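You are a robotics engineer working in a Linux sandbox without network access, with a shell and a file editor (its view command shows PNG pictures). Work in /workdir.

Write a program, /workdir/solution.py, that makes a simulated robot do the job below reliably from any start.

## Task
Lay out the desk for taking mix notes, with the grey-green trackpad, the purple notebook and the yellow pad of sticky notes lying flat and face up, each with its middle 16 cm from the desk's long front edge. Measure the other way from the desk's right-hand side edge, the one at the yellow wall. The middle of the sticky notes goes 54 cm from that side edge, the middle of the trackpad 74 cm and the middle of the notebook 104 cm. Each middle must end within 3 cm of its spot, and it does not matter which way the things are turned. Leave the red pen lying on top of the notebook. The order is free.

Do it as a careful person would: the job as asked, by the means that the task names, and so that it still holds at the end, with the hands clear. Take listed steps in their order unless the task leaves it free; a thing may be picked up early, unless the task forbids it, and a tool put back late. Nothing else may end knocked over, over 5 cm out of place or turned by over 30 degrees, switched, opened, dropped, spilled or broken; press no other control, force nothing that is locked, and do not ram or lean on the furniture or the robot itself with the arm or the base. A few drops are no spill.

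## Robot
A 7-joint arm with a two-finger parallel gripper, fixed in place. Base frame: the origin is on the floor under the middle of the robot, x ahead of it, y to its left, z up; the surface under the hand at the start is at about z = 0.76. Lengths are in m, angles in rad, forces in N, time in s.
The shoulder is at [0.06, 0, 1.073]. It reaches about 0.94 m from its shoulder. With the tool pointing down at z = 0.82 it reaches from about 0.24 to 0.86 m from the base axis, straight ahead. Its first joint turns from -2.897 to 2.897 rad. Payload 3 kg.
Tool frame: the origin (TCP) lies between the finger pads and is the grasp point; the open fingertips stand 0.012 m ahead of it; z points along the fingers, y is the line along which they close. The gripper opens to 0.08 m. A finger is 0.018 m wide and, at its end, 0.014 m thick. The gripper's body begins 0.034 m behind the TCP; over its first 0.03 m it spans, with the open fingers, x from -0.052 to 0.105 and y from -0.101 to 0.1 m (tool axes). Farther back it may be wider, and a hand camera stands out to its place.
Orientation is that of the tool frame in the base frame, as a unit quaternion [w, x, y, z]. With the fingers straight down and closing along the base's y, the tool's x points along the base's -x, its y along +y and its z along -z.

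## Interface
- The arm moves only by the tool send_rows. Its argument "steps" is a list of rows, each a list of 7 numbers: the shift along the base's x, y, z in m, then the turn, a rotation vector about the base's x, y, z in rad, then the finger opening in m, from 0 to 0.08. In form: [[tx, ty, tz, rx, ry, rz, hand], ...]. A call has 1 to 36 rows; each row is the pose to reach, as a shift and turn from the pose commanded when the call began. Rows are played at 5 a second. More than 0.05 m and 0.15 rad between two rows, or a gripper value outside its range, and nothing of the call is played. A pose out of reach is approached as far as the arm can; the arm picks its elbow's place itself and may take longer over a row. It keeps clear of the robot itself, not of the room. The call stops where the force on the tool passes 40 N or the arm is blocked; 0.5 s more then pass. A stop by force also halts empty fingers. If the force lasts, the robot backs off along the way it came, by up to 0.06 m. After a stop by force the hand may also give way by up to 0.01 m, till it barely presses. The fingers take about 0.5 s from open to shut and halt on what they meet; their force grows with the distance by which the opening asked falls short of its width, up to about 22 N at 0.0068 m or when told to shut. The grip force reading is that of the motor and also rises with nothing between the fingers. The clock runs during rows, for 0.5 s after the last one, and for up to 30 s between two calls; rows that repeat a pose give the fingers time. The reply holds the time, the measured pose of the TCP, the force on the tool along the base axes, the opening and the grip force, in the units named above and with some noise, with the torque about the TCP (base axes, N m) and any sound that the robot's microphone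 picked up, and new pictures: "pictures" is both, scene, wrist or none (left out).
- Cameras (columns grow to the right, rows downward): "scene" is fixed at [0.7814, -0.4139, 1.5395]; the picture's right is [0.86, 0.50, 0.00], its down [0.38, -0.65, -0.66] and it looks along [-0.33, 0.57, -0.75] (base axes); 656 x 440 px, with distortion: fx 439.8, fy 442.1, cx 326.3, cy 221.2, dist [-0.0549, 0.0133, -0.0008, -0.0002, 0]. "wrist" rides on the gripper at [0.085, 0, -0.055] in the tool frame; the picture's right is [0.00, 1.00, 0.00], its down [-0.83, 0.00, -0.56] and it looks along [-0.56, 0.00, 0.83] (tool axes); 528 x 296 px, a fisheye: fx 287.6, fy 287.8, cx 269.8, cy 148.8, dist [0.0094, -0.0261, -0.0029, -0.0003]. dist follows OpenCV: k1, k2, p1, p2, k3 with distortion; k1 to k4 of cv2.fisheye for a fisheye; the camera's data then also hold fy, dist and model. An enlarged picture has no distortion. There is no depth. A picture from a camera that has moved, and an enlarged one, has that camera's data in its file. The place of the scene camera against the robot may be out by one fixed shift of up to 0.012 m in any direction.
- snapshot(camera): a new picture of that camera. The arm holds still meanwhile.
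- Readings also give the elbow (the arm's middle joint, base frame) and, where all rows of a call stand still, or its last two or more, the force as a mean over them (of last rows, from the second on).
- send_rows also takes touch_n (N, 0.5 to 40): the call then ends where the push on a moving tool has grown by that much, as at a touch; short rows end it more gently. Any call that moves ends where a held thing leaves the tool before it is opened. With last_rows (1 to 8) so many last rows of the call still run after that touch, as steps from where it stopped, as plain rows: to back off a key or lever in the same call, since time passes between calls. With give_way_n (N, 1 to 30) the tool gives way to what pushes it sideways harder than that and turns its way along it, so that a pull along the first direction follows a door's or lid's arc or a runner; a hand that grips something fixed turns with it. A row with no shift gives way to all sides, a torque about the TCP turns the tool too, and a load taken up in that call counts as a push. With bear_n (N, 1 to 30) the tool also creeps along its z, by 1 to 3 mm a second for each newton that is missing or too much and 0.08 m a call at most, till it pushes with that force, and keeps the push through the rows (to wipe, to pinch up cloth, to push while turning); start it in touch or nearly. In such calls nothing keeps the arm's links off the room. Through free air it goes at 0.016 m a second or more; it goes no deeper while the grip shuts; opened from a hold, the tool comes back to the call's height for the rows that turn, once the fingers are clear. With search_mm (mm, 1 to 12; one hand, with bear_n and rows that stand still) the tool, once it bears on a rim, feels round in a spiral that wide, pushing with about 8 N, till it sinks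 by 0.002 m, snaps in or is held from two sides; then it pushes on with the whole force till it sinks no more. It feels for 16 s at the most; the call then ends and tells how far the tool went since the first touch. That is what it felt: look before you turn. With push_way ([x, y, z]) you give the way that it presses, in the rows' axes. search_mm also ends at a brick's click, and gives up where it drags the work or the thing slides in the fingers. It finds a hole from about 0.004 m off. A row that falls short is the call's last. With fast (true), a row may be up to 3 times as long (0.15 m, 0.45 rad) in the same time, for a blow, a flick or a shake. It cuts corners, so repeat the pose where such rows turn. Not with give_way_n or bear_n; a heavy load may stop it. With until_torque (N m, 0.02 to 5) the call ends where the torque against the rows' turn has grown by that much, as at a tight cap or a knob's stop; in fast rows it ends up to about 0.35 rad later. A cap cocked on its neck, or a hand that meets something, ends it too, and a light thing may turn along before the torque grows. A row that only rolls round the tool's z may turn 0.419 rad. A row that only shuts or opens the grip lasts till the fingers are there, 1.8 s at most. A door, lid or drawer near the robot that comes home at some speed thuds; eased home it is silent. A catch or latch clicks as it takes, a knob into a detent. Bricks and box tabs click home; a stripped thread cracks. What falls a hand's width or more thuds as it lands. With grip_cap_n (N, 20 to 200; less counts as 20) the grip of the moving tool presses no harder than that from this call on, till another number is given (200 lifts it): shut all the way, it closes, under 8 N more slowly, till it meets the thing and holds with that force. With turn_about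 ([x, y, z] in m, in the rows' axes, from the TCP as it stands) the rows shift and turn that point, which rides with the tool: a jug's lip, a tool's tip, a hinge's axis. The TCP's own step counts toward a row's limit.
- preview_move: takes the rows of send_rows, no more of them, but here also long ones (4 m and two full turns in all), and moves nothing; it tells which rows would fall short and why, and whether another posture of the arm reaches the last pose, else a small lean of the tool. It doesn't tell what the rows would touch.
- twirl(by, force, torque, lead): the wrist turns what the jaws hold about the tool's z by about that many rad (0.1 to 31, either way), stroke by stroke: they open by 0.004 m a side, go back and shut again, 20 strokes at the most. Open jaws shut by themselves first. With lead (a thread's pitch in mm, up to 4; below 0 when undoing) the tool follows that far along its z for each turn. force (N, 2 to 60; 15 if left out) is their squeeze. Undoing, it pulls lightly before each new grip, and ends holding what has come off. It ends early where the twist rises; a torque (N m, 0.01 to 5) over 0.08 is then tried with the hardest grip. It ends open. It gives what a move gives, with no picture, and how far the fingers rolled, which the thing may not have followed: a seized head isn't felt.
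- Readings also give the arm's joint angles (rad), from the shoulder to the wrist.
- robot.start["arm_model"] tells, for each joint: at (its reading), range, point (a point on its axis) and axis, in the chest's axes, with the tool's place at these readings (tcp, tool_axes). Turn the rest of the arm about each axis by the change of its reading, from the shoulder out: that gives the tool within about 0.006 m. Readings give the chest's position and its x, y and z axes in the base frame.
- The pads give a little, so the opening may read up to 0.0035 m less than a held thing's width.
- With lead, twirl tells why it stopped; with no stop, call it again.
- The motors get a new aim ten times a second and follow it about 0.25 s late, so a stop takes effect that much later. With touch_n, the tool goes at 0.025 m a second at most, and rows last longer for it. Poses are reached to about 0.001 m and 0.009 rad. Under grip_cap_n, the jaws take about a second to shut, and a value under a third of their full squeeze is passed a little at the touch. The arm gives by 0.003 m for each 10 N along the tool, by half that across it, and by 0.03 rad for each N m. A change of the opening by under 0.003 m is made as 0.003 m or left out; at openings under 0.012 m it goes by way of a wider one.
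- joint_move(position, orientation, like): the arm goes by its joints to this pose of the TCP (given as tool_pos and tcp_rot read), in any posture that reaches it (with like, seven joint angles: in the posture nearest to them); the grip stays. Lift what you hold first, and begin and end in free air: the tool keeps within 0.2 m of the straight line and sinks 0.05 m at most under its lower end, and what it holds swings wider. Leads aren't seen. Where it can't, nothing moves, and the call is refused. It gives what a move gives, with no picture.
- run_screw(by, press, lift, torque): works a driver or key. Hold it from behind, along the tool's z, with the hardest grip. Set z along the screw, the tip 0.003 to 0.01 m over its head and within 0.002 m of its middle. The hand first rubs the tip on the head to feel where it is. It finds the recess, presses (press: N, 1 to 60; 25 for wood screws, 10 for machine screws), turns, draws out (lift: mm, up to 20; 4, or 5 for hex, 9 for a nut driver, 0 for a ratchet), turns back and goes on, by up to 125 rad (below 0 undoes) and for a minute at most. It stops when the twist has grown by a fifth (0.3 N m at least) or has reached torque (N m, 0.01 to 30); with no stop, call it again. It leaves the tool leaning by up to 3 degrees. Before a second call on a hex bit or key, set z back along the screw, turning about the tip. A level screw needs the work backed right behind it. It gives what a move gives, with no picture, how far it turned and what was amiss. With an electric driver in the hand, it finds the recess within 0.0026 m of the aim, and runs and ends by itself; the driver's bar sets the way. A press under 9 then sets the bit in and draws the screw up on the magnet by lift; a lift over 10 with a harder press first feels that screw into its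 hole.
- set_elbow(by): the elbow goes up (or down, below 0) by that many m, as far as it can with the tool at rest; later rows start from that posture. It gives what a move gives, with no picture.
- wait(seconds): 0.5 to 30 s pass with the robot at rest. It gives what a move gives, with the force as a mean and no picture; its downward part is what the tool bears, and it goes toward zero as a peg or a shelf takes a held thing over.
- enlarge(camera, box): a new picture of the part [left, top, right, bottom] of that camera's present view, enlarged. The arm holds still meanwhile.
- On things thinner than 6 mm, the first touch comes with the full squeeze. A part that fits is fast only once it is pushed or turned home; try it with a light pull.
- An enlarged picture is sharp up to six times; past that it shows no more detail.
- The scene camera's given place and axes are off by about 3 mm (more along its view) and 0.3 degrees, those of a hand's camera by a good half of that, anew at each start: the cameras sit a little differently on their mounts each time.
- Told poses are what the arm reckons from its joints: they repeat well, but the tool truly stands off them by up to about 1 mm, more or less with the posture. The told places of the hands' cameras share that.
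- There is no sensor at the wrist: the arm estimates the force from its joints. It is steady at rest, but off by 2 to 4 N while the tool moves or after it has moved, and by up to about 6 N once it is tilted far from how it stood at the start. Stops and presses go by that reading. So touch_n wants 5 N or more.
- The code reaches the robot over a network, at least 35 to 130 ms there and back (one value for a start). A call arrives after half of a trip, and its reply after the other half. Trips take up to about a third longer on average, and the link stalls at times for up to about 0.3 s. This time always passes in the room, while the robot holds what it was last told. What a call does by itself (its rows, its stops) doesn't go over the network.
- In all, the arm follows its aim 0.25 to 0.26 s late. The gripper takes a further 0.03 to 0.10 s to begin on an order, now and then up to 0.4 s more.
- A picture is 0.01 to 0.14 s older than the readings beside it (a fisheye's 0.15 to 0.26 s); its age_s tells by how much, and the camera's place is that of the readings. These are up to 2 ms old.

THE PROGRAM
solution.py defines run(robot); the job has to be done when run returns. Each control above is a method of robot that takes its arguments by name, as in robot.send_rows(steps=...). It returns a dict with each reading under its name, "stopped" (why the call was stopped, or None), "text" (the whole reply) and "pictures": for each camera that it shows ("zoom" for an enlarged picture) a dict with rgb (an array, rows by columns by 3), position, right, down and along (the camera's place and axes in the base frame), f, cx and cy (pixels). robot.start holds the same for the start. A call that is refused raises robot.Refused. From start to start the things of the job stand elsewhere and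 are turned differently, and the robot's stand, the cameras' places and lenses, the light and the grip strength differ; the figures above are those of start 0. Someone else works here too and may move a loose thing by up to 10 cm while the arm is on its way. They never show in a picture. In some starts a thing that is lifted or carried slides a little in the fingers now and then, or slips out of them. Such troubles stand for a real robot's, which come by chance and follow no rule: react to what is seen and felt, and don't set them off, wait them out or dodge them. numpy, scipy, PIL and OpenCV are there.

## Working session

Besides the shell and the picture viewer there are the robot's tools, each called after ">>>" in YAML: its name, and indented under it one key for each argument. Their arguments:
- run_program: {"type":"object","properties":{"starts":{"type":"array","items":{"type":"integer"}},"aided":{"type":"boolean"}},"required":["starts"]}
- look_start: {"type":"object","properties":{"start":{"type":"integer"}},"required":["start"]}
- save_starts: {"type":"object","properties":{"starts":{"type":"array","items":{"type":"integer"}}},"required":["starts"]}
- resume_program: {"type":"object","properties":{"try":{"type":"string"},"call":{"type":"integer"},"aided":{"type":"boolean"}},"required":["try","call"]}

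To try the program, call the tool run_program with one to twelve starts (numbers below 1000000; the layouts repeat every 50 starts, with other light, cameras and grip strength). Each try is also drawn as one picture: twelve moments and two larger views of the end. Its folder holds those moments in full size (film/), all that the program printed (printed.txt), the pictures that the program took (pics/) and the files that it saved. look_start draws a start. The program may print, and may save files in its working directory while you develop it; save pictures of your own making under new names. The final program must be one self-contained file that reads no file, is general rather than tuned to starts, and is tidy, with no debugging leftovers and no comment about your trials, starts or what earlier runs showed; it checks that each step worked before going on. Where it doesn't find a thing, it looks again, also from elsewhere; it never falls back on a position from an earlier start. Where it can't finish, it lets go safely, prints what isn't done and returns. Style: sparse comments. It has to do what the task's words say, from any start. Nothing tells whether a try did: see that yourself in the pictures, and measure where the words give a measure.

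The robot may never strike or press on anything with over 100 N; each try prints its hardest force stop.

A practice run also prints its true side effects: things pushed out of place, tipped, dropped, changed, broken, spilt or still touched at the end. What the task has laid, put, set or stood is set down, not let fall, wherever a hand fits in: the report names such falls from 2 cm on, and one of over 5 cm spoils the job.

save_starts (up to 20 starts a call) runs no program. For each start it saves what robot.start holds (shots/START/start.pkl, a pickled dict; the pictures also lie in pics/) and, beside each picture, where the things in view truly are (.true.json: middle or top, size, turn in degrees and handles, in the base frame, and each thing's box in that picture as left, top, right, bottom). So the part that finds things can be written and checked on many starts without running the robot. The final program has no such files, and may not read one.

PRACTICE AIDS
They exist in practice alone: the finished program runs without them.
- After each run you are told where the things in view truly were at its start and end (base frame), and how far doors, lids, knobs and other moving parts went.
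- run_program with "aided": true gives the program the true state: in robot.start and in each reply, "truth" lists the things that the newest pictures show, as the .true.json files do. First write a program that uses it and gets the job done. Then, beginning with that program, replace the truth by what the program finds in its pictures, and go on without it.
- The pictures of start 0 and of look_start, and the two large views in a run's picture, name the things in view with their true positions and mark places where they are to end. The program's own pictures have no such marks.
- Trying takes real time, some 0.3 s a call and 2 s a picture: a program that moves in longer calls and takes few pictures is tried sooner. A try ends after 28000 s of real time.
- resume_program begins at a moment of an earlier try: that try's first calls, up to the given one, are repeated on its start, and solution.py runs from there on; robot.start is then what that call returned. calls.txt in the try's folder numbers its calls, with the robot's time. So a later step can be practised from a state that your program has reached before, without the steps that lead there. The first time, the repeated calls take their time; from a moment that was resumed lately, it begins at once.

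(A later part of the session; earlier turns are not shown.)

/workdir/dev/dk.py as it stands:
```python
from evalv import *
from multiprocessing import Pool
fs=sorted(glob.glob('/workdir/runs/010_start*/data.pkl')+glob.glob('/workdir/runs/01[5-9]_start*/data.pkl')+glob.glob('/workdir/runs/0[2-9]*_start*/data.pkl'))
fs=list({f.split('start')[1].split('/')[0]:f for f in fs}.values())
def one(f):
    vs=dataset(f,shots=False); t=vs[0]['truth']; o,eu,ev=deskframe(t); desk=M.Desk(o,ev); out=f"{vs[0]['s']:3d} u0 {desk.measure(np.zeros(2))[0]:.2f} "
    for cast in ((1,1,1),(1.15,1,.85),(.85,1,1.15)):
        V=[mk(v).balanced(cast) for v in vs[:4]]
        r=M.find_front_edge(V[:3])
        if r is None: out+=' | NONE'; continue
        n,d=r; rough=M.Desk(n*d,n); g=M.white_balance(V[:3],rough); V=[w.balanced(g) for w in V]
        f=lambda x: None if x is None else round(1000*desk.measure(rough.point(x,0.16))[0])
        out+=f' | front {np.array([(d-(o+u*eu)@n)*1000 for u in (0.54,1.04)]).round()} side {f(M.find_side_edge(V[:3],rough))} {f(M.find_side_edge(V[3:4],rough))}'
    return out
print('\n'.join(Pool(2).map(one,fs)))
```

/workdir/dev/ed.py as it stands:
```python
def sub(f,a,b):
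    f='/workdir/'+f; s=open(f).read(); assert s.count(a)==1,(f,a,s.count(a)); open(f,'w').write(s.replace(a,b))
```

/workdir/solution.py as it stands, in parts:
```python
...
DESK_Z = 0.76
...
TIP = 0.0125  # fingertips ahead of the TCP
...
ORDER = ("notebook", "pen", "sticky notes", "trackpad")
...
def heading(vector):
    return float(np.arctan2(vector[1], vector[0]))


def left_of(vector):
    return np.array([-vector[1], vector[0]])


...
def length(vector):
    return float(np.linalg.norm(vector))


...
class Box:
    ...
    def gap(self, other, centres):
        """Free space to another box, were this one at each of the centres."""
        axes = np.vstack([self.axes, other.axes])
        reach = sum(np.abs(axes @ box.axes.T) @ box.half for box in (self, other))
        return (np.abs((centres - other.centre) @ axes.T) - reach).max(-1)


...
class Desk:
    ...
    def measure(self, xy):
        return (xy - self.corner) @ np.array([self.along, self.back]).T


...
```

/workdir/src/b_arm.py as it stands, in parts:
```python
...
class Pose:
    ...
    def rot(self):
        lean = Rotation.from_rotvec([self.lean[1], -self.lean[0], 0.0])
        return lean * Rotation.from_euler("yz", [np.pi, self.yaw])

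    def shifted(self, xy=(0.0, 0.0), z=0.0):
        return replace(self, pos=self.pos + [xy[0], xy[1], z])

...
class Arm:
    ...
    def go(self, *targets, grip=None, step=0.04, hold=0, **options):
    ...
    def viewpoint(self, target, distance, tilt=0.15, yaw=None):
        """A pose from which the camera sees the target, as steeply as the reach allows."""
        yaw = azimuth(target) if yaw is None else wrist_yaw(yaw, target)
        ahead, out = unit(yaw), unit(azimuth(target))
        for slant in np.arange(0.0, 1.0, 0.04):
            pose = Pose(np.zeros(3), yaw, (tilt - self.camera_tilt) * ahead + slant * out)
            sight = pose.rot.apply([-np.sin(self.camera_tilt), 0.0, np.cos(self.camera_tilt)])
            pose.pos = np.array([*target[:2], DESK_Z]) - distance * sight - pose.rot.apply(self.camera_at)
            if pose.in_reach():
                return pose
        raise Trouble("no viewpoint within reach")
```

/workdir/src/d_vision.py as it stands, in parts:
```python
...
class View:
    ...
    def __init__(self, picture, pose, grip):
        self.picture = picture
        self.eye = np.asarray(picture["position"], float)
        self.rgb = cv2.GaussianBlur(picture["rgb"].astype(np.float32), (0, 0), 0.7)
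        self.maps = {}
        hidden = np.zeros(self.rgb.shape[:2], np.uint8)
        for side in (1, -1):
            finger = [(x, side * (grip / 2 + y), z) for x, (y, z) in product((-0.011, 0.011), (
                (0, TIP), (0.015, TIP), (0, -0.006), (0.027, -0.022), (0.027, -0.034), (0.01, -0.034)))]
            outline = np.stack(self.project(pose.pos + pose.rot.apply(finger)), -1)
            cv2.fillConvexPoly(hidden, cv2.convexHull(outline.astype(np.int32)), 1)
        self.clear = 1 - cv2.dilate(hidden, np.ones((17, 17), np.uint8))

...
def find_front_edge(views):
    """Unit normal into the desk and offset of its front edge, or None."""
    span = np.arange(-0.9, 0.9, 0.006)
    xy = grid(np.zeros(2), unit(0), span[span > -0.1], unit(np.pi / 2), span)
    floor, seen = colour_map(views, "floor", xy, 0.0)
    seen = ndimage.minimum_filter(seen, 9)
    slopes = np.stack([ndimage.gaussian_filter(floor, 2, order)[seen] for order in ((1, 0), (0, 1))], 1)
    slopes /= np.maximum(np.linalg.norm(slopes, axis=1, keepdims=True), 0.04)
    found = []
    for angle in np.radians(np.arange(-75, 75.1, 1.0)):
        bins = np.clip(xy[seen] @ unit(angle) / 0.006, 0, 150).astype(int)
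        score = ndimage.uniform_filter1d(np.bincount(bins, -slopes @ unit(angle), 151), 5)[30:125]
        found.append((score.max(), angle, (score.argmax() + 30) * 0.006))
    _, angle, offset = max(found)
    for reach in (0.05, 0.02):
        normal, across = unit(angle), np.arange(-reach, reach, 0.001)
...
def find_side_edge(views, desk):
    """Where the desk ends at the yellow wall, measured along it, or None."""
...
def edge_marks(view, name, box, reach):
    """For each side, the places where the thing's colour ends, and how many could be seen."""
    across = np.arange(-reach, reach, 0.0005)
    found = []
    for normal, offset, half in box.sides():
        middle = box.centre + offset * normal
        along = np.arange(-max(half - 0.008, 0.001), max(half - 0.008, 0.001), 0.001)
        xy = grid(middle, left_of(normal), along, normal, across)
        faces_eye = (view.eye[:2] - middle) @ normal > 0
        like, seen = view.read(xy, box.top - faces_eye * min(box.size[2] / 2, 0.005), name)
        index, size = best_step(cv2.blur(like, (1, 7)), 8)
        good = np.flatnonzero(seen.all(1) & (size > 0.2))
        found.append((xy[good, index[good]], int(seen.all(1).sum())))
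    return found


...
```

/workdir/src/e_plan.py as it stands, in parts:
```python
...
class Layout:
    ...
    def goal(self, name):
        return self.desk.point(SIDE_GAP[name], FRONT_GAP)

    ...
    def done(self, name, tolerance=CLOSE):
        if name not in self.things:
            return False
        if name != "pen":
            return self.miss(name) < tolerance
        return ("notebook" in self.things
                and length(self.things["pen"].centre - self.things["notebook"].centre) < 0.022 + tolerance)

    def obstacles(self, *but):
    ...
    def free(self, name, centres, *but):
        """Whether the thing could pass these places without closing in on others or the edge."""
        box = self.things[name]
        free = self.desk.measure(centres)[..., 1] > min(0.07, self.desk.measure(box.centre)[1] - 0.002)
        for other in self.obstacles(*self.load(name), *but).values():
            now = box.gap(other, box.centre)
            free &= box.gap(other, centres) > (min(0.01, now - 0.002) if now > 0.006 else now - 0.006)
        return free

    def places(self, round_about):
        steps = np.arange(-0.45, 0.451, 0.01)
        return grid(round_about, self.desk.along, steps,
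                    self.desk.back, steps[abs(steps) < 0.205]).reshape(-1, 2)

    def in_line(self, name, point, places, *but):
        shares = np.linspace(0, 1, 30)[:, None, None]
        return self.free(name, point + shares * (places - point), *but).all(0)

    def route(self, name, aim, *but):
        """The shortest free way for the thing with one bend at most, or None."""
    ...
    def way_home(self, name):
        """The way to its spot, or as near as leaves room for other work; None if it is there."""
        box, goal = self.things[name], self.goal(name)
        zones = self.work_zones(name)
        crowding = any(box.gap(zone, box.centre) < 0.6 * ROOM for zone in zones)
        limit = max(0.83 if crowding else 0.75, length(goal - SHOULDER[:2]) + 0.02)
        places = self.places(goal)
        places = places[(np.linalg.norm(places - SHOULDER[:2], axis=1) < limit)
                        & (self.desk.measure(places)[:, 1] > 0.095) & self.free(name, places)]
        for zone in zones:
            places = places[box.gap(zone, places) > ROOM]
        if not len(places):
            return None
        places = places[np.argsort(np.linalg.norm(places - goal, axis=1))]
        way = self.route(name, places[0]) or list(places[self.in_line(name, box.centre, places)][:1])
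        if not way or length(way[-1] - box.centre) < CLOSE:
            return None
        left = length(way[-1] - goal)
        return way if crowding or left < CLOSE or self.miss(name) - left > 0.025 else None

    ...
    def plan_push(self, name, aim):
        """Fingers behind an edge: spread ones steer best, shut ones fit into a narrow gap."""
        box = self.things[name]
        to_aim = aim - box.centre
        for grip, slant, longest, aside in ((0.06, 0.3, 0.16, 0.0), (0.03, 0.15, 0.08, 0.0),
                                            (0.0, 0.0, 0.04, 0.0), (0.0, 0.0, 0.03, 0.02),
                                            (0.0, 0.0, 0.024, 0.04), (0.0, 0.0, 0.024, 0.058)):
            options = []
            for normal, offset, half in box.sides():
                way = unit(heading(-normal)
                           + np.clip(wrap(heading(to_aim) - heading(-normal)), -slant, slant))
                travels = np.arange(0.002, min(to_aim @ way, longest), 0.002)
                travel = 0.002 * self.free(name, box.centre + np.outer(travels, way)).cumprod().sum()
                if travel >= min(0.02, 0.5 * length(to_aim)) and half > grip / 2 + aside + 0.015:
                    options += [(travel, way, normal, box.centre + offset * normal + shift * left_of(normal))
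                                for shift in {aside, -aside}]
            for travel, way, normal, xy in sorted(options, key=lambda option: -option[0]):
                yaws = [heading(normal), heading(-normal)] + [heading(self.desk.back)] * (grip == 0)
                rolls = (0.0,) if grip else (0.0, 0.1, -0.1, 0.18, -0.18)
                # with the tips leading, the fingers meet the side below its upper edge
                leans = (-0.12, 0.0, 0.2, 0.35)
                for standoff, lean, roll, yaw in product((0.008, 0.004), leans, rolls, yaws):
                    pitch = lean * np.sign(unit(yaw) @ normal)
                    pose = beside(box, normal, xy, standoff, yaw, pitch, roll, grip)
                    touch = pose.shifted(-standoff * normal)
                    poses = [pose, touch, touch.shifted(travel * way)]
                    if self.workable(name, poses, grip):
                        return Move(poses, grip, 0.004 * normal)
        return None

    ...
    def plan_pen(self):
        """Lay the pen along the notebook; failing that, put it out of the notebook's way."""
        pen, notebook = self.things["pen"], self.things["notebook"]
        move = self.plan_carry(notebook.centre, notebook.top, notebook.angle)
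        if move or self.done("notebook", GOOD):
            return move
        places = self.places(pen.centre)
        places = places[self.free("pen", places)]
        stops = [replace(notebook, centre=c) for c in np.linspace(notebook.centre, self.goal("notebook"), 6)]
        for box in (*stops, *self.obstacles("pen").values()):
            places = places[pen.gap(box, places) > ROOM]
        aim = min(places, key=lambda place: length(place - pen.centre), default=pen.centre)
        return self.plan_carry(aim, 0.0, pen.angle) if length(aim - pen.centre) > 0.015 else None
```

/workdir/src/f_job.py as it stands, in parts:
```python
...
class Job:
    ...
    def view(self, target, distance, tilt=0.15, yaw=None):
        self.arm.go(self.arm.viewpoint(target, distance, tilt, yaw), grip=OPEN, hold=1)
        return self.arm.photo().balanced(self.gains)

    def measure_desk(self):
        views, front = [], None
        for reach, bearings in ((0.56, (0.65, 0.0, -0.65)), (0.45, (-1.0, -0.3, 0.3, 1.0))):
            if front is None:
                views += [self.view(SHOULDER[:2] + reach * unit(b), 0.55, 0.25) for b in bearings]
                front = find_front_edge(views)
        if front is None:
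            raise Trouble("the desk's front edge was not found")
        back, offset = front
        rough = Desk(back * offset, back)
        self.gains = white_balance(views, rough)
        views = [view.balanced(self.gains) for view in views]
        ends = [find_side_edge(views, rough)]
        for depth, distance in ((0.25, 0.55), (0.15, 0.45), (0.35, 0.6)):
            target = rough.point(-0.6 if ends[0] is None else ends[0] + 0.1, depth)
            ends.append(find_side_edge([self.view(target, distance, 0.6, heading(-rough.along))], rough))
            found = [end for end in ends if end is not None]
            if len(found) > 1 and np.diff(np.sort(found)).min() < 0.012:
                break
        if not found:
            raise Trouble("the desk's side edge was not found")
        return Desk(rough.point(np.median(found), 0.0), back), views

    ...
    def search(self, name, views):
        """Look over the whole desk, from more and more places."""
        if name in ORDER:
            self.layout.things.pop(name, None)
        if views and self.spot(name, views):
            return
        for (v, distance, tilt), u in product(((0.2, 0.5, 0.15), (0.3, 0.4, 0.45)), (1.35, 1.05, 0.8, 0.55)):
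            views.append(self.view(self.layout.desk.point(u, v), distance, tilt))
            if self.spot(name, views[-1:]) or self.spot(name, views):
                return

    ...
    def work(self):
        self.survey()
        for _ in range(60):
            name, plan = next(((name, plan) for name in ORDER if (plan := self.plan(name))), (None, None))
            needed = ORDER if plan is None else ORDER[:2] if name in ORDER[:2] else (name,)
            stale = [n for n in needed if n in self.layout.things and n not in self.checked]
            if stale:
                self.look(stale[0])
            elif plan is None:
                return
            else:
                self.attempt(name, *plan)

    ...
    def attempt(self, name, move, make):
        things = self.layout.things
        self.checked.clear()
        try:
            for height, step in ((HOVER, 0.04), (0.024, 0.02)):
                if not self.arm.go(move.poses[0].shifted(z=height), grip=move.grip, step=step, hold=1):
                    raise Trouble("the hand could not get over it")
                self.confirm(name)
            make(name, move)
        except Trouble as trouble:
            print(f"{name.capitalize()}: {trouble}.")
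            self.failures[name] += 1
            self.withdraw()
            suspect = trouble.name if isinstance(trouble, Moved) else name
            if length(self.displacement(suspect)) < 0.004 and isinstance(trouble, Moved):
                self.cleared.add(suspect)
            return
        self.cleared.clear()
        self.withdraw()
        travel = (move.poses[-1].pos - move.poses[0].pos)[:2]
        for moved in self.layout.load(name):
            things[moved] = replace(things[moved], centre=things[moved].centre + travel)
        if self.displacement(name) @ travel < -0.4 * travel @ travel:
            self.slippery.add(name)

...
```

```bash
cd /workdir/dev && python3 simplan.py > /tmp/before.txt; python3 - <<'E'
from ed import sub
sub('src/b_arm.py','''            pose.pos = np.array([*target[:2], DESK_Z]) - distance * sight - pose.rot.apply(self.camera_at)
''','''            eye = np.array([*target[:2], DESK_Z]) - distance * sight
            pose.pos = eye - pose.rot.apply(self.camera_at)
''')
sub('src/d_vision.py','''        for side in (1, -1):
            finger = [(x, side * (grip / 2 + y), z) for x, (y, z) in product((-0.011, 0.011), (
                (0, TIP), (0.015, TIP), (0, -0.006), (0.027, -0.022), (0.027, -0.034), (0.01, -0.034)))]
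''','''        shape = ((0, TIP), (0.015, TIP), (0, -0.006), (0.027, -0.022), (0.027, -0.034),
                 (0.01, -0.034))
        for side in (1, -1):
            finger = [(x, side * (grip / 2 + y), z) for x in (-0.011, 0.011) for y, z in shape]
''')
sub('src/d_vision.py','''    slopes = np.stack([ndimage.gaussian_filter(floor, 2, order)[seen] for order in ((1, 0), (0, 1))], 1)
''','''    slopes = np.stack(np.gradient(ndimage.gaussian_filter(floor, 2)), -1)[seen]
''')
sub('src/e_plan.py','''        return ("notebook" in self.things
                and length(self.things["pen"].centre - self.things["notebook"].centre) < 0.022 + tolerance)
''','''        pen, notebook = self.things["pen"], self.things.get("notebook")
        return notebook is not None and length(pen.centre - notebook.centre) < 0.022 + tolerance
''')
sub('src/e_plan.py','''        free = self.desk.measure(centres)[..., 1] > min(0.07, self.desk.measure(box.centre)[1] - 0.002)
''','''        depth = self.desk.measure(box.centre)[1]
        free = self.desk.measure(centres)[..., 1] > min(0.07, depth - 0.002)
''')
sub('src/e_plan.py','''            free &= box.gap(other, centres) > (min(0.01, now - 0.002) if now > 0.006 else now - 0.006)
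''','''            least = min(0.01, now - 0.002) if now > 0.006 else now - 0.006
            free &= box.gap(other, centres) > least
''')
sub('src/e_plan.py','''        way = self.route(name, places[0]) or list(places[self.in_line(name, box.centre, places)][:1])
''','''        way = (self.route(name, places[0])
               or list(places[self.in_line(name, box.centre, places)][:1]))
''')
sub('src/e_plan.py','''                travel = 0.002 * self.free(name, box.centre + np.outer(travels, way)).cumprod().sum()
''','''                free = self.free(name, box.centre + np.outer(travels, way))
                travel = 0.002 * free.cumprod().sum()
''')
sub('src/e_plan.py','''                    options += [(travel, way, normal, box.centre + offset * normal + shift * left_of(normal))
''','''                    middle = box.centre + offset * normal
                    options += [(travel, way, normal, middle + shift * left_of(normal))
''')
sub('src/e_plan.py','''        stops = [replace(notebook, centre=c) for c in np.linspace(notebook.centre, self.goal("notebook"), 6)]
''','''        stops = [replace(notebook, centre=centre)
                 for centre in np.linspace(notebook.centre, self.goal("notebook"), 6)]
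''')
sub('src/f_job.py','''            ends.append(find_side_edge([self.view(target, distance, 0.6, heading(-rough.along))], rough))
''','''            view = self.view(target, distance, 0.6, heading(-rough.along))
            ends.append(find_side_edge([view], rough))
''')
sub('src/f_job.py','''        for (v, distance, tilt), u in product(((0.2, 0.5, 0.15), (0.3, 0.4, 0.45)), (1.35, 1.05, 0.8, 0.55)):
''','''        rounds = ((0.2, 0.5, 0.15), (0.3, 0.4, 0.45))
        for (v, distance, tilt), u in product(rounds, (1.35, 1.05, 0.8, 0.55)):
''')
sub('src/f_job.py','''            name, plan = next(((name, plan) for name in ORDER if (plan := self.plan(name))), (None, None))
''','''            plans = ((name, plan) for name in ORDER if (plan := self.plan(name)))
            name, plan = next(plans, (None, None))
            # act, or finish, only on what has been looked at since the last touch
''')
sub('src/f_job.py','''                if not self.arm.go(move.poses[0].shifted(z=height), grip=move.grip, step=step, hold=1):
''','''                above = move.poses[0].shifted(z=height)
                if not self.arm.go(above, grip=move.grip, step=step, hold=1):
''')
E
python3 simplan.py > /tmp/after.txt; diff <(sed 's/ [0-9]*s//g' /tmp/before.txt) <(sed 's/ [0-9]*s//g' /tmp/after.txt) | head -5; grep -c LEFT /tmp/after.txt; python3 dk.py | cut -c1-50 | awk '{printf "%s; ", $0}'; cd ..; ./build.sh; awk 'length>100{print FILENAME":"FNR": "$0}' src/*.py; sed -n '60,80p' solution.py
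```

```text
0
  0 u0 0.62  | front [1. 3.] side -2 6 | front [1.;  11 u0 0.62  | front [1. 0.] side 0 12 | front [1.;  18 u0 0.62  | front [3. 3.] side 0 -2 | front [3.;  20 u0 0.87  | front [-2. -0.] side 8 10 | front [;  23 u0 0.57  | front [-1. -0.] side -1 5 | front [;   6 u0 0.67  | front [2. 1.] side -8 6 | front [2.;   8 u0 0.92  | front [1. 1.] side 4 2 | front [2. ;   9 u0 0.57  | front [1. 2.] side -5 3 | front [1.;   2 u0 0.67  | front [-1. -1.] side -1 11 | front ;  10 u0 0.57  | front [1. 0.] side 1 3 | front [ 1.;   4 u0 0.62  | front [-1. -2.] side -5 9 | front [;  24 u0 0.62  | front [-1.  1.] side -2 8 | front [;  26 u0 0.62  | front [5. 6.] side -3 -3 | front [5;  59 u0 0.57  | front [-0.  1.] side 1 5 | front [0;  60 u0 0.57  | front [ 1. -0.] side -1 9 | front [;   1 u0 0.62  | front [2. 0.] side 6 4 | front [2. ;   3 u0 0.57  | front [-1.  1.] side -4 8 | front [;   5 u0 0.62  | front [-2.  1.] side -1 3 | front [;   7 u0 0.67  | front [-2.  1.] side -9 5 | front [;  12 u0 0.57  | front [6. 5.] side 0 -2 | front [6.;  13 u0 0.67  | front [ 0. -0.] side -4 8 | front [;  14 u0 0.62  | front [1. 1.] side 6 10 | front [1.;  15 u0 0.62  | front [0. 3.] side -7 3 | front [1.;  16 u0 0.57  | front [-2. -4.] side 4 15 | front [;  17 u0 0.62  | front [-0. -0.] side 0 10 | front [;  19 u0 0.62  | front [-2. -1.] side -7 -1 | front ;  21 u0 0.67  | front [-4. -2.] side -1 11 | front ;  22 u0 0.57  | front [4. 5.] side -1 1 | front [4.;  25 u0 0.62  | front [-1. -0.] side -1 1 | front [;  27 u0 0.62  | front [3. 2.] side 9 11 | front [3.;  28 u0 0.57  | front [-0.  0.] side 0 4 | front [0;  56 u0 0.67  | front [5. 5.] side -12 0 | front [5;  29 u0 0.57  | front [ 1. -1.] side 93 6 | front [;  30 u0 0.62  | front [-1. -2.] side 2 2 | front [-;  31 u0 0.67  | front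 [4. 3.] side -3 -1 | front [4;  32 u0 0.67  | front [2. 1.] side 1 5 | front [3. ;  33 u0 0.57  | front [1. 1.] side -6 2 | front [1.;  34 u0 0.62  | front [1. 2.] side 1 3 | front [2. ;  77 u0 0.62  | front [-1. -1.] side 1 5 | front [-;  78 u0 0.57  | front [ 0. -1.] side -5 -1 | front ;  79 u0 0.57  | front [-1. -0.] side 87 -7 | front ;  81 u0 0.67  | front [-2. -1.] side 5 7 | front [-; 127 u0 0.62  | front [2. 1.] side 7 5 | front [2. ;  67 u0 0.62  | front [2. 1.] side 1 11 | front [2.;  69 u0 0.62  | front [-1. -3.] side -2 14 | front ;  82 u0 0.67  | front [ 2. -0.] side 3 1 | front [ ;  84 u0 0.62  | front [2. 2.] side -2 0 | front [2.; 110 u0 0.57  | front [-0. -1.] side -1 3 | front [;  76 u0 0.62  | front [2. 1.] side 0 10 | front [2.; 1083 solution.py
def left_of(vector):
    return np.array([-vector[1], vector[0]])


def wrap(angle, period=2 * np.pi):
    return (angle + period / 2) % period - period / 2


def length(vector):
    return float(np.linalg.norm(vector))


def azimuth(point):
    return heading(np.asarray(point)[:2] - SHOULDER[:2])


# ---------------------------------------------------------------- the arm

@dataclass
class Pose:
    """TCP, turn about the vertical, and the horizontal way the fingers lean (rad)."""
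```

```bash
cd /workdir && wc -l solution.py src/* && cat src/f_job.py
```

```text
  1083 solution.py
    74 src/a_head.py
   104 src/b_arm.py
    57 src/c_shapes.py
   305 src/d_vision.py
   288 src/e_plan.py
   255 src/f_job.py
  2166 total

# ---------------------------------------------------------------- the job

class Job:
    def __init__(self, robot):
        self.arm = Arm(robot)
        self.layout = None
        self.gains = (1.0, 1.0, 1.0)
        self.checked = set()  # looked at since the last touch
        self.cleared = set()  # seemed to have moved, but had not
        self.slippery = set()  # stayed behind in a move
        self.failures = Counter()
        self.pries = 0

    def view(self, target, distance, tilt=0.15, yaw=None):
        self.arm.go(self.arm.viewpoint(target, distance, tilt, yaw), grip=OPEN, hold=1)
        return self.arm.photo().balanced(self.gains)

    def measure_desk(self):
        views, front = [], None
        for reach, bearings in ((0.56, (0.65, 0.0, -0.65)), (0.45, (-1.0, -0.3, 0.3, 1.0))):
            if front is None:
                views += [self.view(SHOULDER[:2] + reach * unit(b), 0.55, 0.25) for b in bearings]
                front = find_front_edge(views)
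        if front is None:
            raise Trouble("the desk's front edge was not found")
        back, offset = front
        rough = Desk(back * offset, back)
        self.gains = white_balance(views, rough)
        views = [view.balanced(self.gains) for view in views]
        ends = [find_side_edge(views, rough)]
        for depth, distance in ((0.25, 0.55), (0.15, 0.45), (0.35, 0.6)):
            target = rough.point(-0.6 if ends[0] is None else ends[0] + 0.1, depth)
            view = self.view(target, distance, 0.6, heading(-rough.along))
            ends.append(find_side_edge([view], rough))
            found = [end for end in ends if end is not None]
            if len(found) > 1 and np.diff(np.sort(found)).min() < 0.012:
                break
        if not found:
            raise Trouble("the desk's side edge was not found")
        return Desk(rough.point(np.median(found), 0.0), back), views

    def survey(self):
        desk, views = self.measure_desk()
        self.layout = Layout(desk)
        for u, v in ((0.8, 0.42), (1.0, 0.45), (0.7, 0.5)):
            views.append(self.view(desk.point(u, v), 0.42, 0.15, heading(desk.back)))
            self.layout.synth = find_synth(views[-1], desk)
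            if self.layout.synth:
                break
        else:
            raise Trouble("the synthesiser's keys were not found")
        for name in SIZE:
            self.search(name, views)

    def spot(self, name, views, near=None):
        box = find_thing(views, name, self.layout.desk, self.layout.things, near)
        if box is not None:
            self.layout.things[name] = box
        return box is not None

    def search(self, name, views):
        """Look over the whole desk, from more and more places."""
        if name in ORDER:
            self.layout.things.pop(name, None)
        if views and self.spot(name, views):
            return
        rounds = ((0.2, 0.5, 0.15), (0.3, 0.4, 0.45))
        for (v, distance, tilt), u in product(rounds, (1.35, 1.05, 0.8, 0.55)):
            views.append(self.view(self.layout.desk.point(u, v), distance, tilt))
            if self.spot(name, views[-1:]) or self.spot(name, views):
                return

    def look(self, name):
        """Measure a thing from close by, and then whatever else seems to have moved."""
        things, misses = self.layout.things, 0
        for _ in range(5):
            near = things[name].centre
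            view = self.view(near, *((0.32, 0.15), (0.45, 0.3), (0.38, 0.0))[misses])
            if self.spot(name, [view], near):
                if misses != 1 and length(things[name].centre - near) < 0.06:
                    break
                misses = 0
            elif (misses := misses + 1) == 3:
                self.search(name, [])
                break
        self.checked.add(name)
        for other in list(things):
            if (other in set(things) - self.checked and view.overlooks(things[other])
                    and not still_there(view, other, things[other])):
                self.look(other)

    def plan(self, name):
        """The next move for this thing and how to make it, or None."""
        layout = self.layout
        if name not in layout.things or self.failures[name] >= 8:
            return None
        if name in ("pen", "trackpad") and layout.done(name):
            return None
        if name == "notebook" and layout.pen_is_against(name) and self.plan("pen"):
            return None
        if name == "pen":
            ways = [(layout.plan_pen, self.carry)] * ("notebook" in layout.things)
        elif name == "trackpad":  # its top is a button, so only its edges are touched
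            ways = [(lambda: layout.plan_push(name, layout.goal(name)), self.push)]
            ways += [(layout.plan_pry, self.pry)] * (self.pries < 2 and layout.miss(name) > 0.15)
        else:
            way = layout.way_home(name)
            if way is None:
                return None
            spread = 0.06 if name == "notebook" else 0.02
            ways = [(lambda: layout.plan_drag(name, way, spread), self.drag),
                    (lambda: layout.plan_push(name, way[0]), self.push)]
            if name in self.slippery:
                ways.reverse()
            ways.append((lambda: layout.plan_drag(name, way, 0.0), self.drag))
        return next(((move, make) for planner, make in ways if (move := planner())), None)

    def work(self):
        self.survey()
        for _ in range(60):
            plans = ((name, plan) for name in ORDER if (plan := self.plan(name)))
            name, plan = next(plans, (None, None))
            # act, or finish, only on what has been looked at since the last touch
            needed = ORDER if plan is None else ORDER[:2] if name in ORDER[:2] else (name,)
            stale = [n for n in needed if n in self.layout.things and n not in self.checked]
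            if stale:
                self.look(stale[0])
            elif plan is None:
                return
            else:
                self.attempt(name, *plan)

    def confirm(self, name):
        """Check in a new picture that this thing and those in plain view have not been moved."""
        view = self.arm.photo().balanced(self.gains)
        for other, box in self.layout.things.items():
            if (other in set(ORDER) - self.cleared and (other == name or view.overlooks(box))
                    and not still_there(view, other, box)):
                raise Moved(other)

    def attempt(self, name, move, make):
        things = self.layout.things
        self.checked.clear()
        try:
            for height, step in ((HOVER, 0.04), (0.024, 0.02)):
                above = move.poses[0].shifted(z=height)
                if not self.arm.go(above, grip=move.grip, step=step, hold=1):
                    raise Trouble("the hand could not get over it")
                self.confirm(name)
            make(name, move)
        except Trouble as trouble:
            print(f"{name.capitalize()}: {trouble}.")
            self.failures[name] += 1
            self.withdraw()
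            suspect = trouble.name if isinstance(trouble, Moved) else name
            if length(self.displacement(suspect)) < 0.004 and isinstance(trouble, Moved):
                self.cleared.add(suspect)
            return
        self.cleared.clear()
        self.withdraw()
        travel = (move.poses[-1].pos - move.poses[0].pos)[:2]
        for moved in self.layout.load(name):
            things[moved] = replace(things[moved], centre=things[moved].centre + travel)
        if self.displacement(name) @ travel < -0.4 * travel @ travel:
            self.slippery.add(name)

    def displacement(self, name):
        """Look at a thing; tells how far it lies from where it was thought to be."""
        expected = self.layout.things[name]
        self.look(name)
        return self.layout.things.get(name, expected).centre - expected.centre

    def lower(self, pose, force):
        """Come down slowly; tells how far above the pose the hand was held up."""
        if self.arm.go(pose.shifted(z=0.006), step=0.004, touch_n=8):
            self.arm.go(pose, step=0.0012, hold=1, touch_n=force)
        return self.arm.reply["tool_pos"][2] - pose.pos[2]

    def withdraw(self):
        rise = DESK_Z + TIP + HOVER - self.arm.pose.pos[2]
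        if rise > 0.02:
            self.arm.go(*(self.arm.pose.shifted(z=z) for z in (0.004, 0.01, 0.02, rise)),
                        step=0.025, hold=2)
            # bearing on a thing shifts the commanded pose by an amount that is not told
            self.arm.pose = replace(self.arm.pose, pos=np.array(self.arm.reply["tool_pos"], float))

    def drag(self, name, move):
        if not 0.001 < self.lower(move.poses[0], 18) < PRESS + 0.003:
            raise Trouble("the fingers did not meet its top")
        self.confirm(name)
        # the fingertips grip little better than the desk, so a heavy thing needs a firm press
        press = {"bear_n": (18 if name == "notebook" else 10) + 5 * (name in self.slippery),
                 "push_way": [0, 0, -1]}
        if not (self.arm.go(self.arm.pose, hold=5, **press)
                and self.arm.go(*move.poses[1:], step=0.01, hold=1, **press)):
            raise Trouble("the slide was stopped")

    def push(self, name, move, step=0.005, skim=0.001):
        # feel for the desk, so that the fingers run just over it and meet the edge low down
        rise = self.lower(move.poses[0].shifted(z=-0.002), 12) - 0.002
        if rise > 0.003:
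            raise Trouble("the fingers met something beside it")
        poses = [pose.shifted(z=rise + skim) for pose in move.poses]
        self.arm.go(poses[0], hold=1)
        through = self.arm.go(*poses[1:], step=step, hold=1, touch_n=18)
        self.arm.go(self.arm.pose.shifted(move.off, 0.004), step=0.002, hold=1)
        if not through:
            raise Trouble("the push was stopped")

    def pry(self, name, move):
        self.push(name, move, step=0.002, skim=0.0004)
        self.pries += 1

    def holding(self):
        return 0.004 < self.arm.reply["grip_width"] < 0.017

    def carry(self, name, move):
        pick, *way, place = move.poses
        if self.lower(pick, 8) > 0.003:
            raise Trouble("the fingers met something beside it")
        self.confirm(name)
        try:
            self.arm.go(self.arm.pose, grip=0.0, hold=2)
            if not (self.holding() and self.arm.go(way[0], step=0.01, hold=1) and self.holding()):
                raise Trouble("it was not caught")
            if not (self.arm.go(*way[1:], step=0.02, hold=1) and self.holding()):
                raise Trouble("it did not arrive in the fingers")
            view = self.arm.photo().balanced(self.gains)
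            if not still_there(view, "notebook", self.layout.things["notebook"]):
                self.arm.go(*way[-2::-1], step=0.02)
                self.lower(pick, 8)
                raise Trouble("put back, as the notebook has moved")
            self.lower(place, 8)
        except Trouble:
            if self.holding():
                self.lower(self.arm.pose.shifted(z=pick.pos[2] - self.arm.pose.pos[2]), 8)
            self.layout.things[name].centre = self.arm.pose.pos[:2]
            raise
        finally:
            self.arm.go(self.arm.pose, grip=move.grip, hold=2)

    def unfinished(self):
        return [name for name in ORDER if not (self.layout and self.layout.done(name, GOOD))]


def run(robot):
    job = Job(robot)
    try:
        job.work()
    except (Trouble, robot.Refused) as trouble:
        print(f"Stopped: {trouble}.")
        job.withdraw()
    left = job.unfinished()
    print(f"Not in place: {', '.join(left)}." if left else "The desk is laid out.")
```

```bash
cd /workdir && cat src/a_head.py src/b_arm.py src/c_shapes.py
```

```text
"""Lay out the desk for mix notes: slide trackpad, notebook and sticky notes to
their spots and lay the pen on the notebook."""
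from collections import Counter
from dataclasses import dataclass, replace
from functools import lru_cache
from itertools import product

import cv2
import numpy as np
from scipy import ndimage
from scipy.optimize import least_squares
from scipy.spatial.transform import Rotation

DESK_Z = 0.76
SHOULDER = np.array([0.06, 0.0, 1.073])
TIP = 0.0125  # fingertips ahead of the TCP
OPEN = 0.08
FRONT_GAP = 0.16
SIDE_GAP = {"sticky notes": 0.54, "trackpad": 0.74, "notebook": 1.04}
ORDER = ("notebook", "pen", "sticky notes", "trackpad")
CLOSE, GOOD = 0.009, 0.02  # misses that need no move, and that still count as in place
ROOM = 0.04  # kept free round things that the fingers must still get at
SKIM, CARRY, HOVER = 0.002, 0.028, 0.08  # heights of the fingertips
PRESS = 0.003  # aimed this far into a thing, the fingers bear on it with about 7 N
SIZE = {  # length, width, height
    "notebook": (0.21, 0.155, 0.013),
    "trackpad": (0.16, 0.115, 0.009),
    "sticky notes": (0.076, 0.076, 0.01),
    "pen": (0.142, 0.012, 0.01),
    "keyboard": (0.419, 0.115, 0.007),
    "ball": (0.046, 0.046, 0.044),
}
PEN_BARREL = (0.08, 0.008, 0.006)  # the red part
PEN_OFFSET = 0.023  # from its middle to the middle of the pen
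BALL_RADIUS, BALL_HEIGHT = 0.0275, 0.035
TRACKBALL = (0.155, 0.106, 0.031)  # the ball's housing without its low flanks
SYNTH = (0.4, 1.2, 0.062)


class Trouble(Exception):
    """A step did not go as planned."""


class Moved(Trouble):
    """A thing no longer lies where it was seen."""

    def __init__(self, name):
        super().__init__(f"someone may have moved the {name}")
        self.name = name


def unit(angle):
    return np.array([np.cos(angle), np.sin(angle)])


def heading(vector):
    return float(np.arctan2(vector[1], vector[0]))


def left_of(vector):
    return np.array([-vector[1], vector[0]])


def wrap(angle, period=2 * np.pi):
    return (angle + period / 2) % period - period / 2


def length(vector):
    return float(np.linalg.norm(vector))


def azimuth(point):
    return heading(np.asarray(point)[:2] - SHOULDER[:2])


# ---------------------------------------------------------------- the arm

@dataclass
class Pose:
    """TCP, turn about the vertical, and the horizontal way the fingers lean (rad)."""
    pos: np.ndarray
    yaw: float
    lean: np.ndarray

    @property
    def rot(self):
        lean = Rotation.from_rotvec([self.lean[1], -self.lean[0], 0.0])
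        return lean * Rotation.from_euler("yz", [np.pi, self.yaw])

    def shifted(self, xy=(0.0, 0.0), z=0.0):
        return replace(self, pos=self.pos + [xy[0], xy[1], z])

    def towards(self, other, share):
        return Pose(self.pos + share * (other.pos - self.pos),
                    self.yaw + share * (other.yaw - self.yaw),
                    self.lean + share * (other.lean - self.lean))

    def in_reach(self):
        along = self.rot.apply([0.0, 0.0, 1.0])
        flange = self.pos - 0.207 * along - SHOULDER
        axial = flange @ along
        wrist = np.hypot(length(flange - axial * along) - 0.088, axial)
        return 0.25 < wrist < 0.711 and -1.75 < self.yaw - azimuth(self.pos) < 3.35


def wrist_yaw(yaw, point):
    """The same direction, counted within the range of the last joint."""
    middle = azimuth(point) + 0.8
    return middle + wrap(yaw - middle)


class Arm:
    def __init__(self, robot):
        self.robot = robot
        self.reply = robot.start
        self.pose = self.measured(0.0)
        self.grip = OPEN
        camera = robot.start["pictures"]["wrist"]
        to_tool = self.pose.rot.inv()
        self.camera_at = to_tool.apply(camera["position"] - self.pose.pos)
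        along = to_tool.apply(camera["along"])
        self.camera_tilt = float(np.arctan2(-along[0], along[2]))

    def measured(self, near_yaw):
        w, x, y, z = self.reply["tcp_rot"]
        rot = Rotation.from_quat([x, y, z, w])
        along = rot.apply([0.0, 0.0, 1.0])
        lean = np.arccos(np.clip(-along[2], -1, 1)) * unit(heading(along))
        upright = Rotation.from_rotvec([-lean[1], lean[0], 0.0]) * rot
        yaw = heading(upright.apply([-1.0, 0.0, 0.0]))
        return Pose(np.array(self.reply["tool_pos"], float), near_yaw + wrap(yaw - near_yaw), lean)

    def play(self, poses, grip, **options):
        """One call; False where it was stopped or fell short."""
        back = self.pose.rot.inv()
        rows = [[*map(float, p.pos - self.pose.pos), *map(float, (p.rot * back).as_rotvec()),
                 float(grip)] for p in poses]
        self.reply = self.robot.send_rows(steps=rows, **options)
        self.grip = grip
        if self.reply["stopped"] or "out of reach" in self.reply["text"]:
            self.pose = self.measured(min(poses, key=lambda p: length(
                p.pos - self.reply["tool_pos"])).yaw)
            return False
        self.pose = poses[-1]
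        return True

    def go(self, *targets, grip=None, step=0.04, hold=0, **options):
        poses, last = [], self.pose
        for target in targets:
            turn = abs(target.yaw - last.yaw) + length(target.lean - last.lean)
            count = int(np.ceil(max(length(target.pos - last.pos) / step, turn / 0.13, 1)))
            poses += [last.towards(target, (i + 1) / count) for i in range(count)]
            last = target
        poses += [last] * hold
        grip = self.grip if grip is None else grip
        while poses:
            count = 36 if abs(last.yaw - self.pose.yaw) < 2 else 20
            if not self.play(poses[:count], grip, **options):
                return False
            poses = poses[count:]
        return True

    def photo(self):
        return View(self.robot.snapshot(camera="wrist")["pictures"]["wrist"], self.pose, self.grip)

    def viewpoint(self, target, distance, tilt=0.15, yaw=None):
        """A pose from which the camera sees the target, as steeply as the reach allows."""
        yaw = azimuth(target) if yaw is None else wrist_yaw(yaw, target)
        ahead, out = unit(yaw), unit(azimuth(target))
        for slant in np.arange(0.0, 1.0, 0.04):
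            pose = Pose(np.zeros(3), yaw, (tilt - self.camera_tilt) * ahead + slant * out)
            sight = pose.rot.apply([-np.sin(self.camera_tilt), 0.0, np.cos(self.camera_tilt)])
            eye = np.array([*target[:2], DESK_Z]) - distance * sight
            pose.pos = eye - pose.rot.apply(self.camera_at)
            if pose.in_reach():
                return pose
        raise Trouble("no viewpoint within reach")


# ---------------------------------------------------------------- shapes

@dataclass
class Box:
    """A thing lying `base` over the desk; its length runs along `angle`."""
    centre: np.ndarray
    angle: float
    size: tuple
    base: float = 0.0

    @property
    def top(self):
        return self.base + self.size[2]

    @property
    def axes(self):
        return np.array([unit(self.angle), left_of(unit(self.angle))])

    @property
    def half(self):
        return np.array(self.size[:2]) / 2

    def sides(self):
        """Outward normal, distance from the middle and half length of each side."""
        return [(sign * self.axes[k], self.half[k], self.half[1 - k])
                for k, sign in product((0, 1), (1, -1))]

    def outside(self, xy):
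        return (np.abs((xy - self.centre) @ self.axes.T) - self.half).max(-1)

    def distance(self, points):
        return np.maximum(self.outside(points[..., :2]), points[..., 2] - DESK_Z - self.top)

    def gap(self, other, centres):
        """Free space to another box, were this one at each of the centres."""
        axes = np.vstack([self.axes, other.axes])
        reach = sum(np.abs(axes @ box.axes.T) @ box.half for box in (self, other))
        return (np.abs((centres - other.centre) @ axes.T) - reach).max(-1)


@dataclass
class Desk:
    """Origin at the front right corner; `along` runs to the left, `back` away from the robot."""
    corner: np.ndarray
    back: np.ndarray

    @property
    def along(self):
        return left_of(self.back)

    def point(self, u, v):
        return self.corner + np.multiply.outer(u, self.along) + np.multiply.outer(v, self.back)

    def measure(self, xy):
        return (xy - self.corner) @ np.array([self.along, self.back]).T
```

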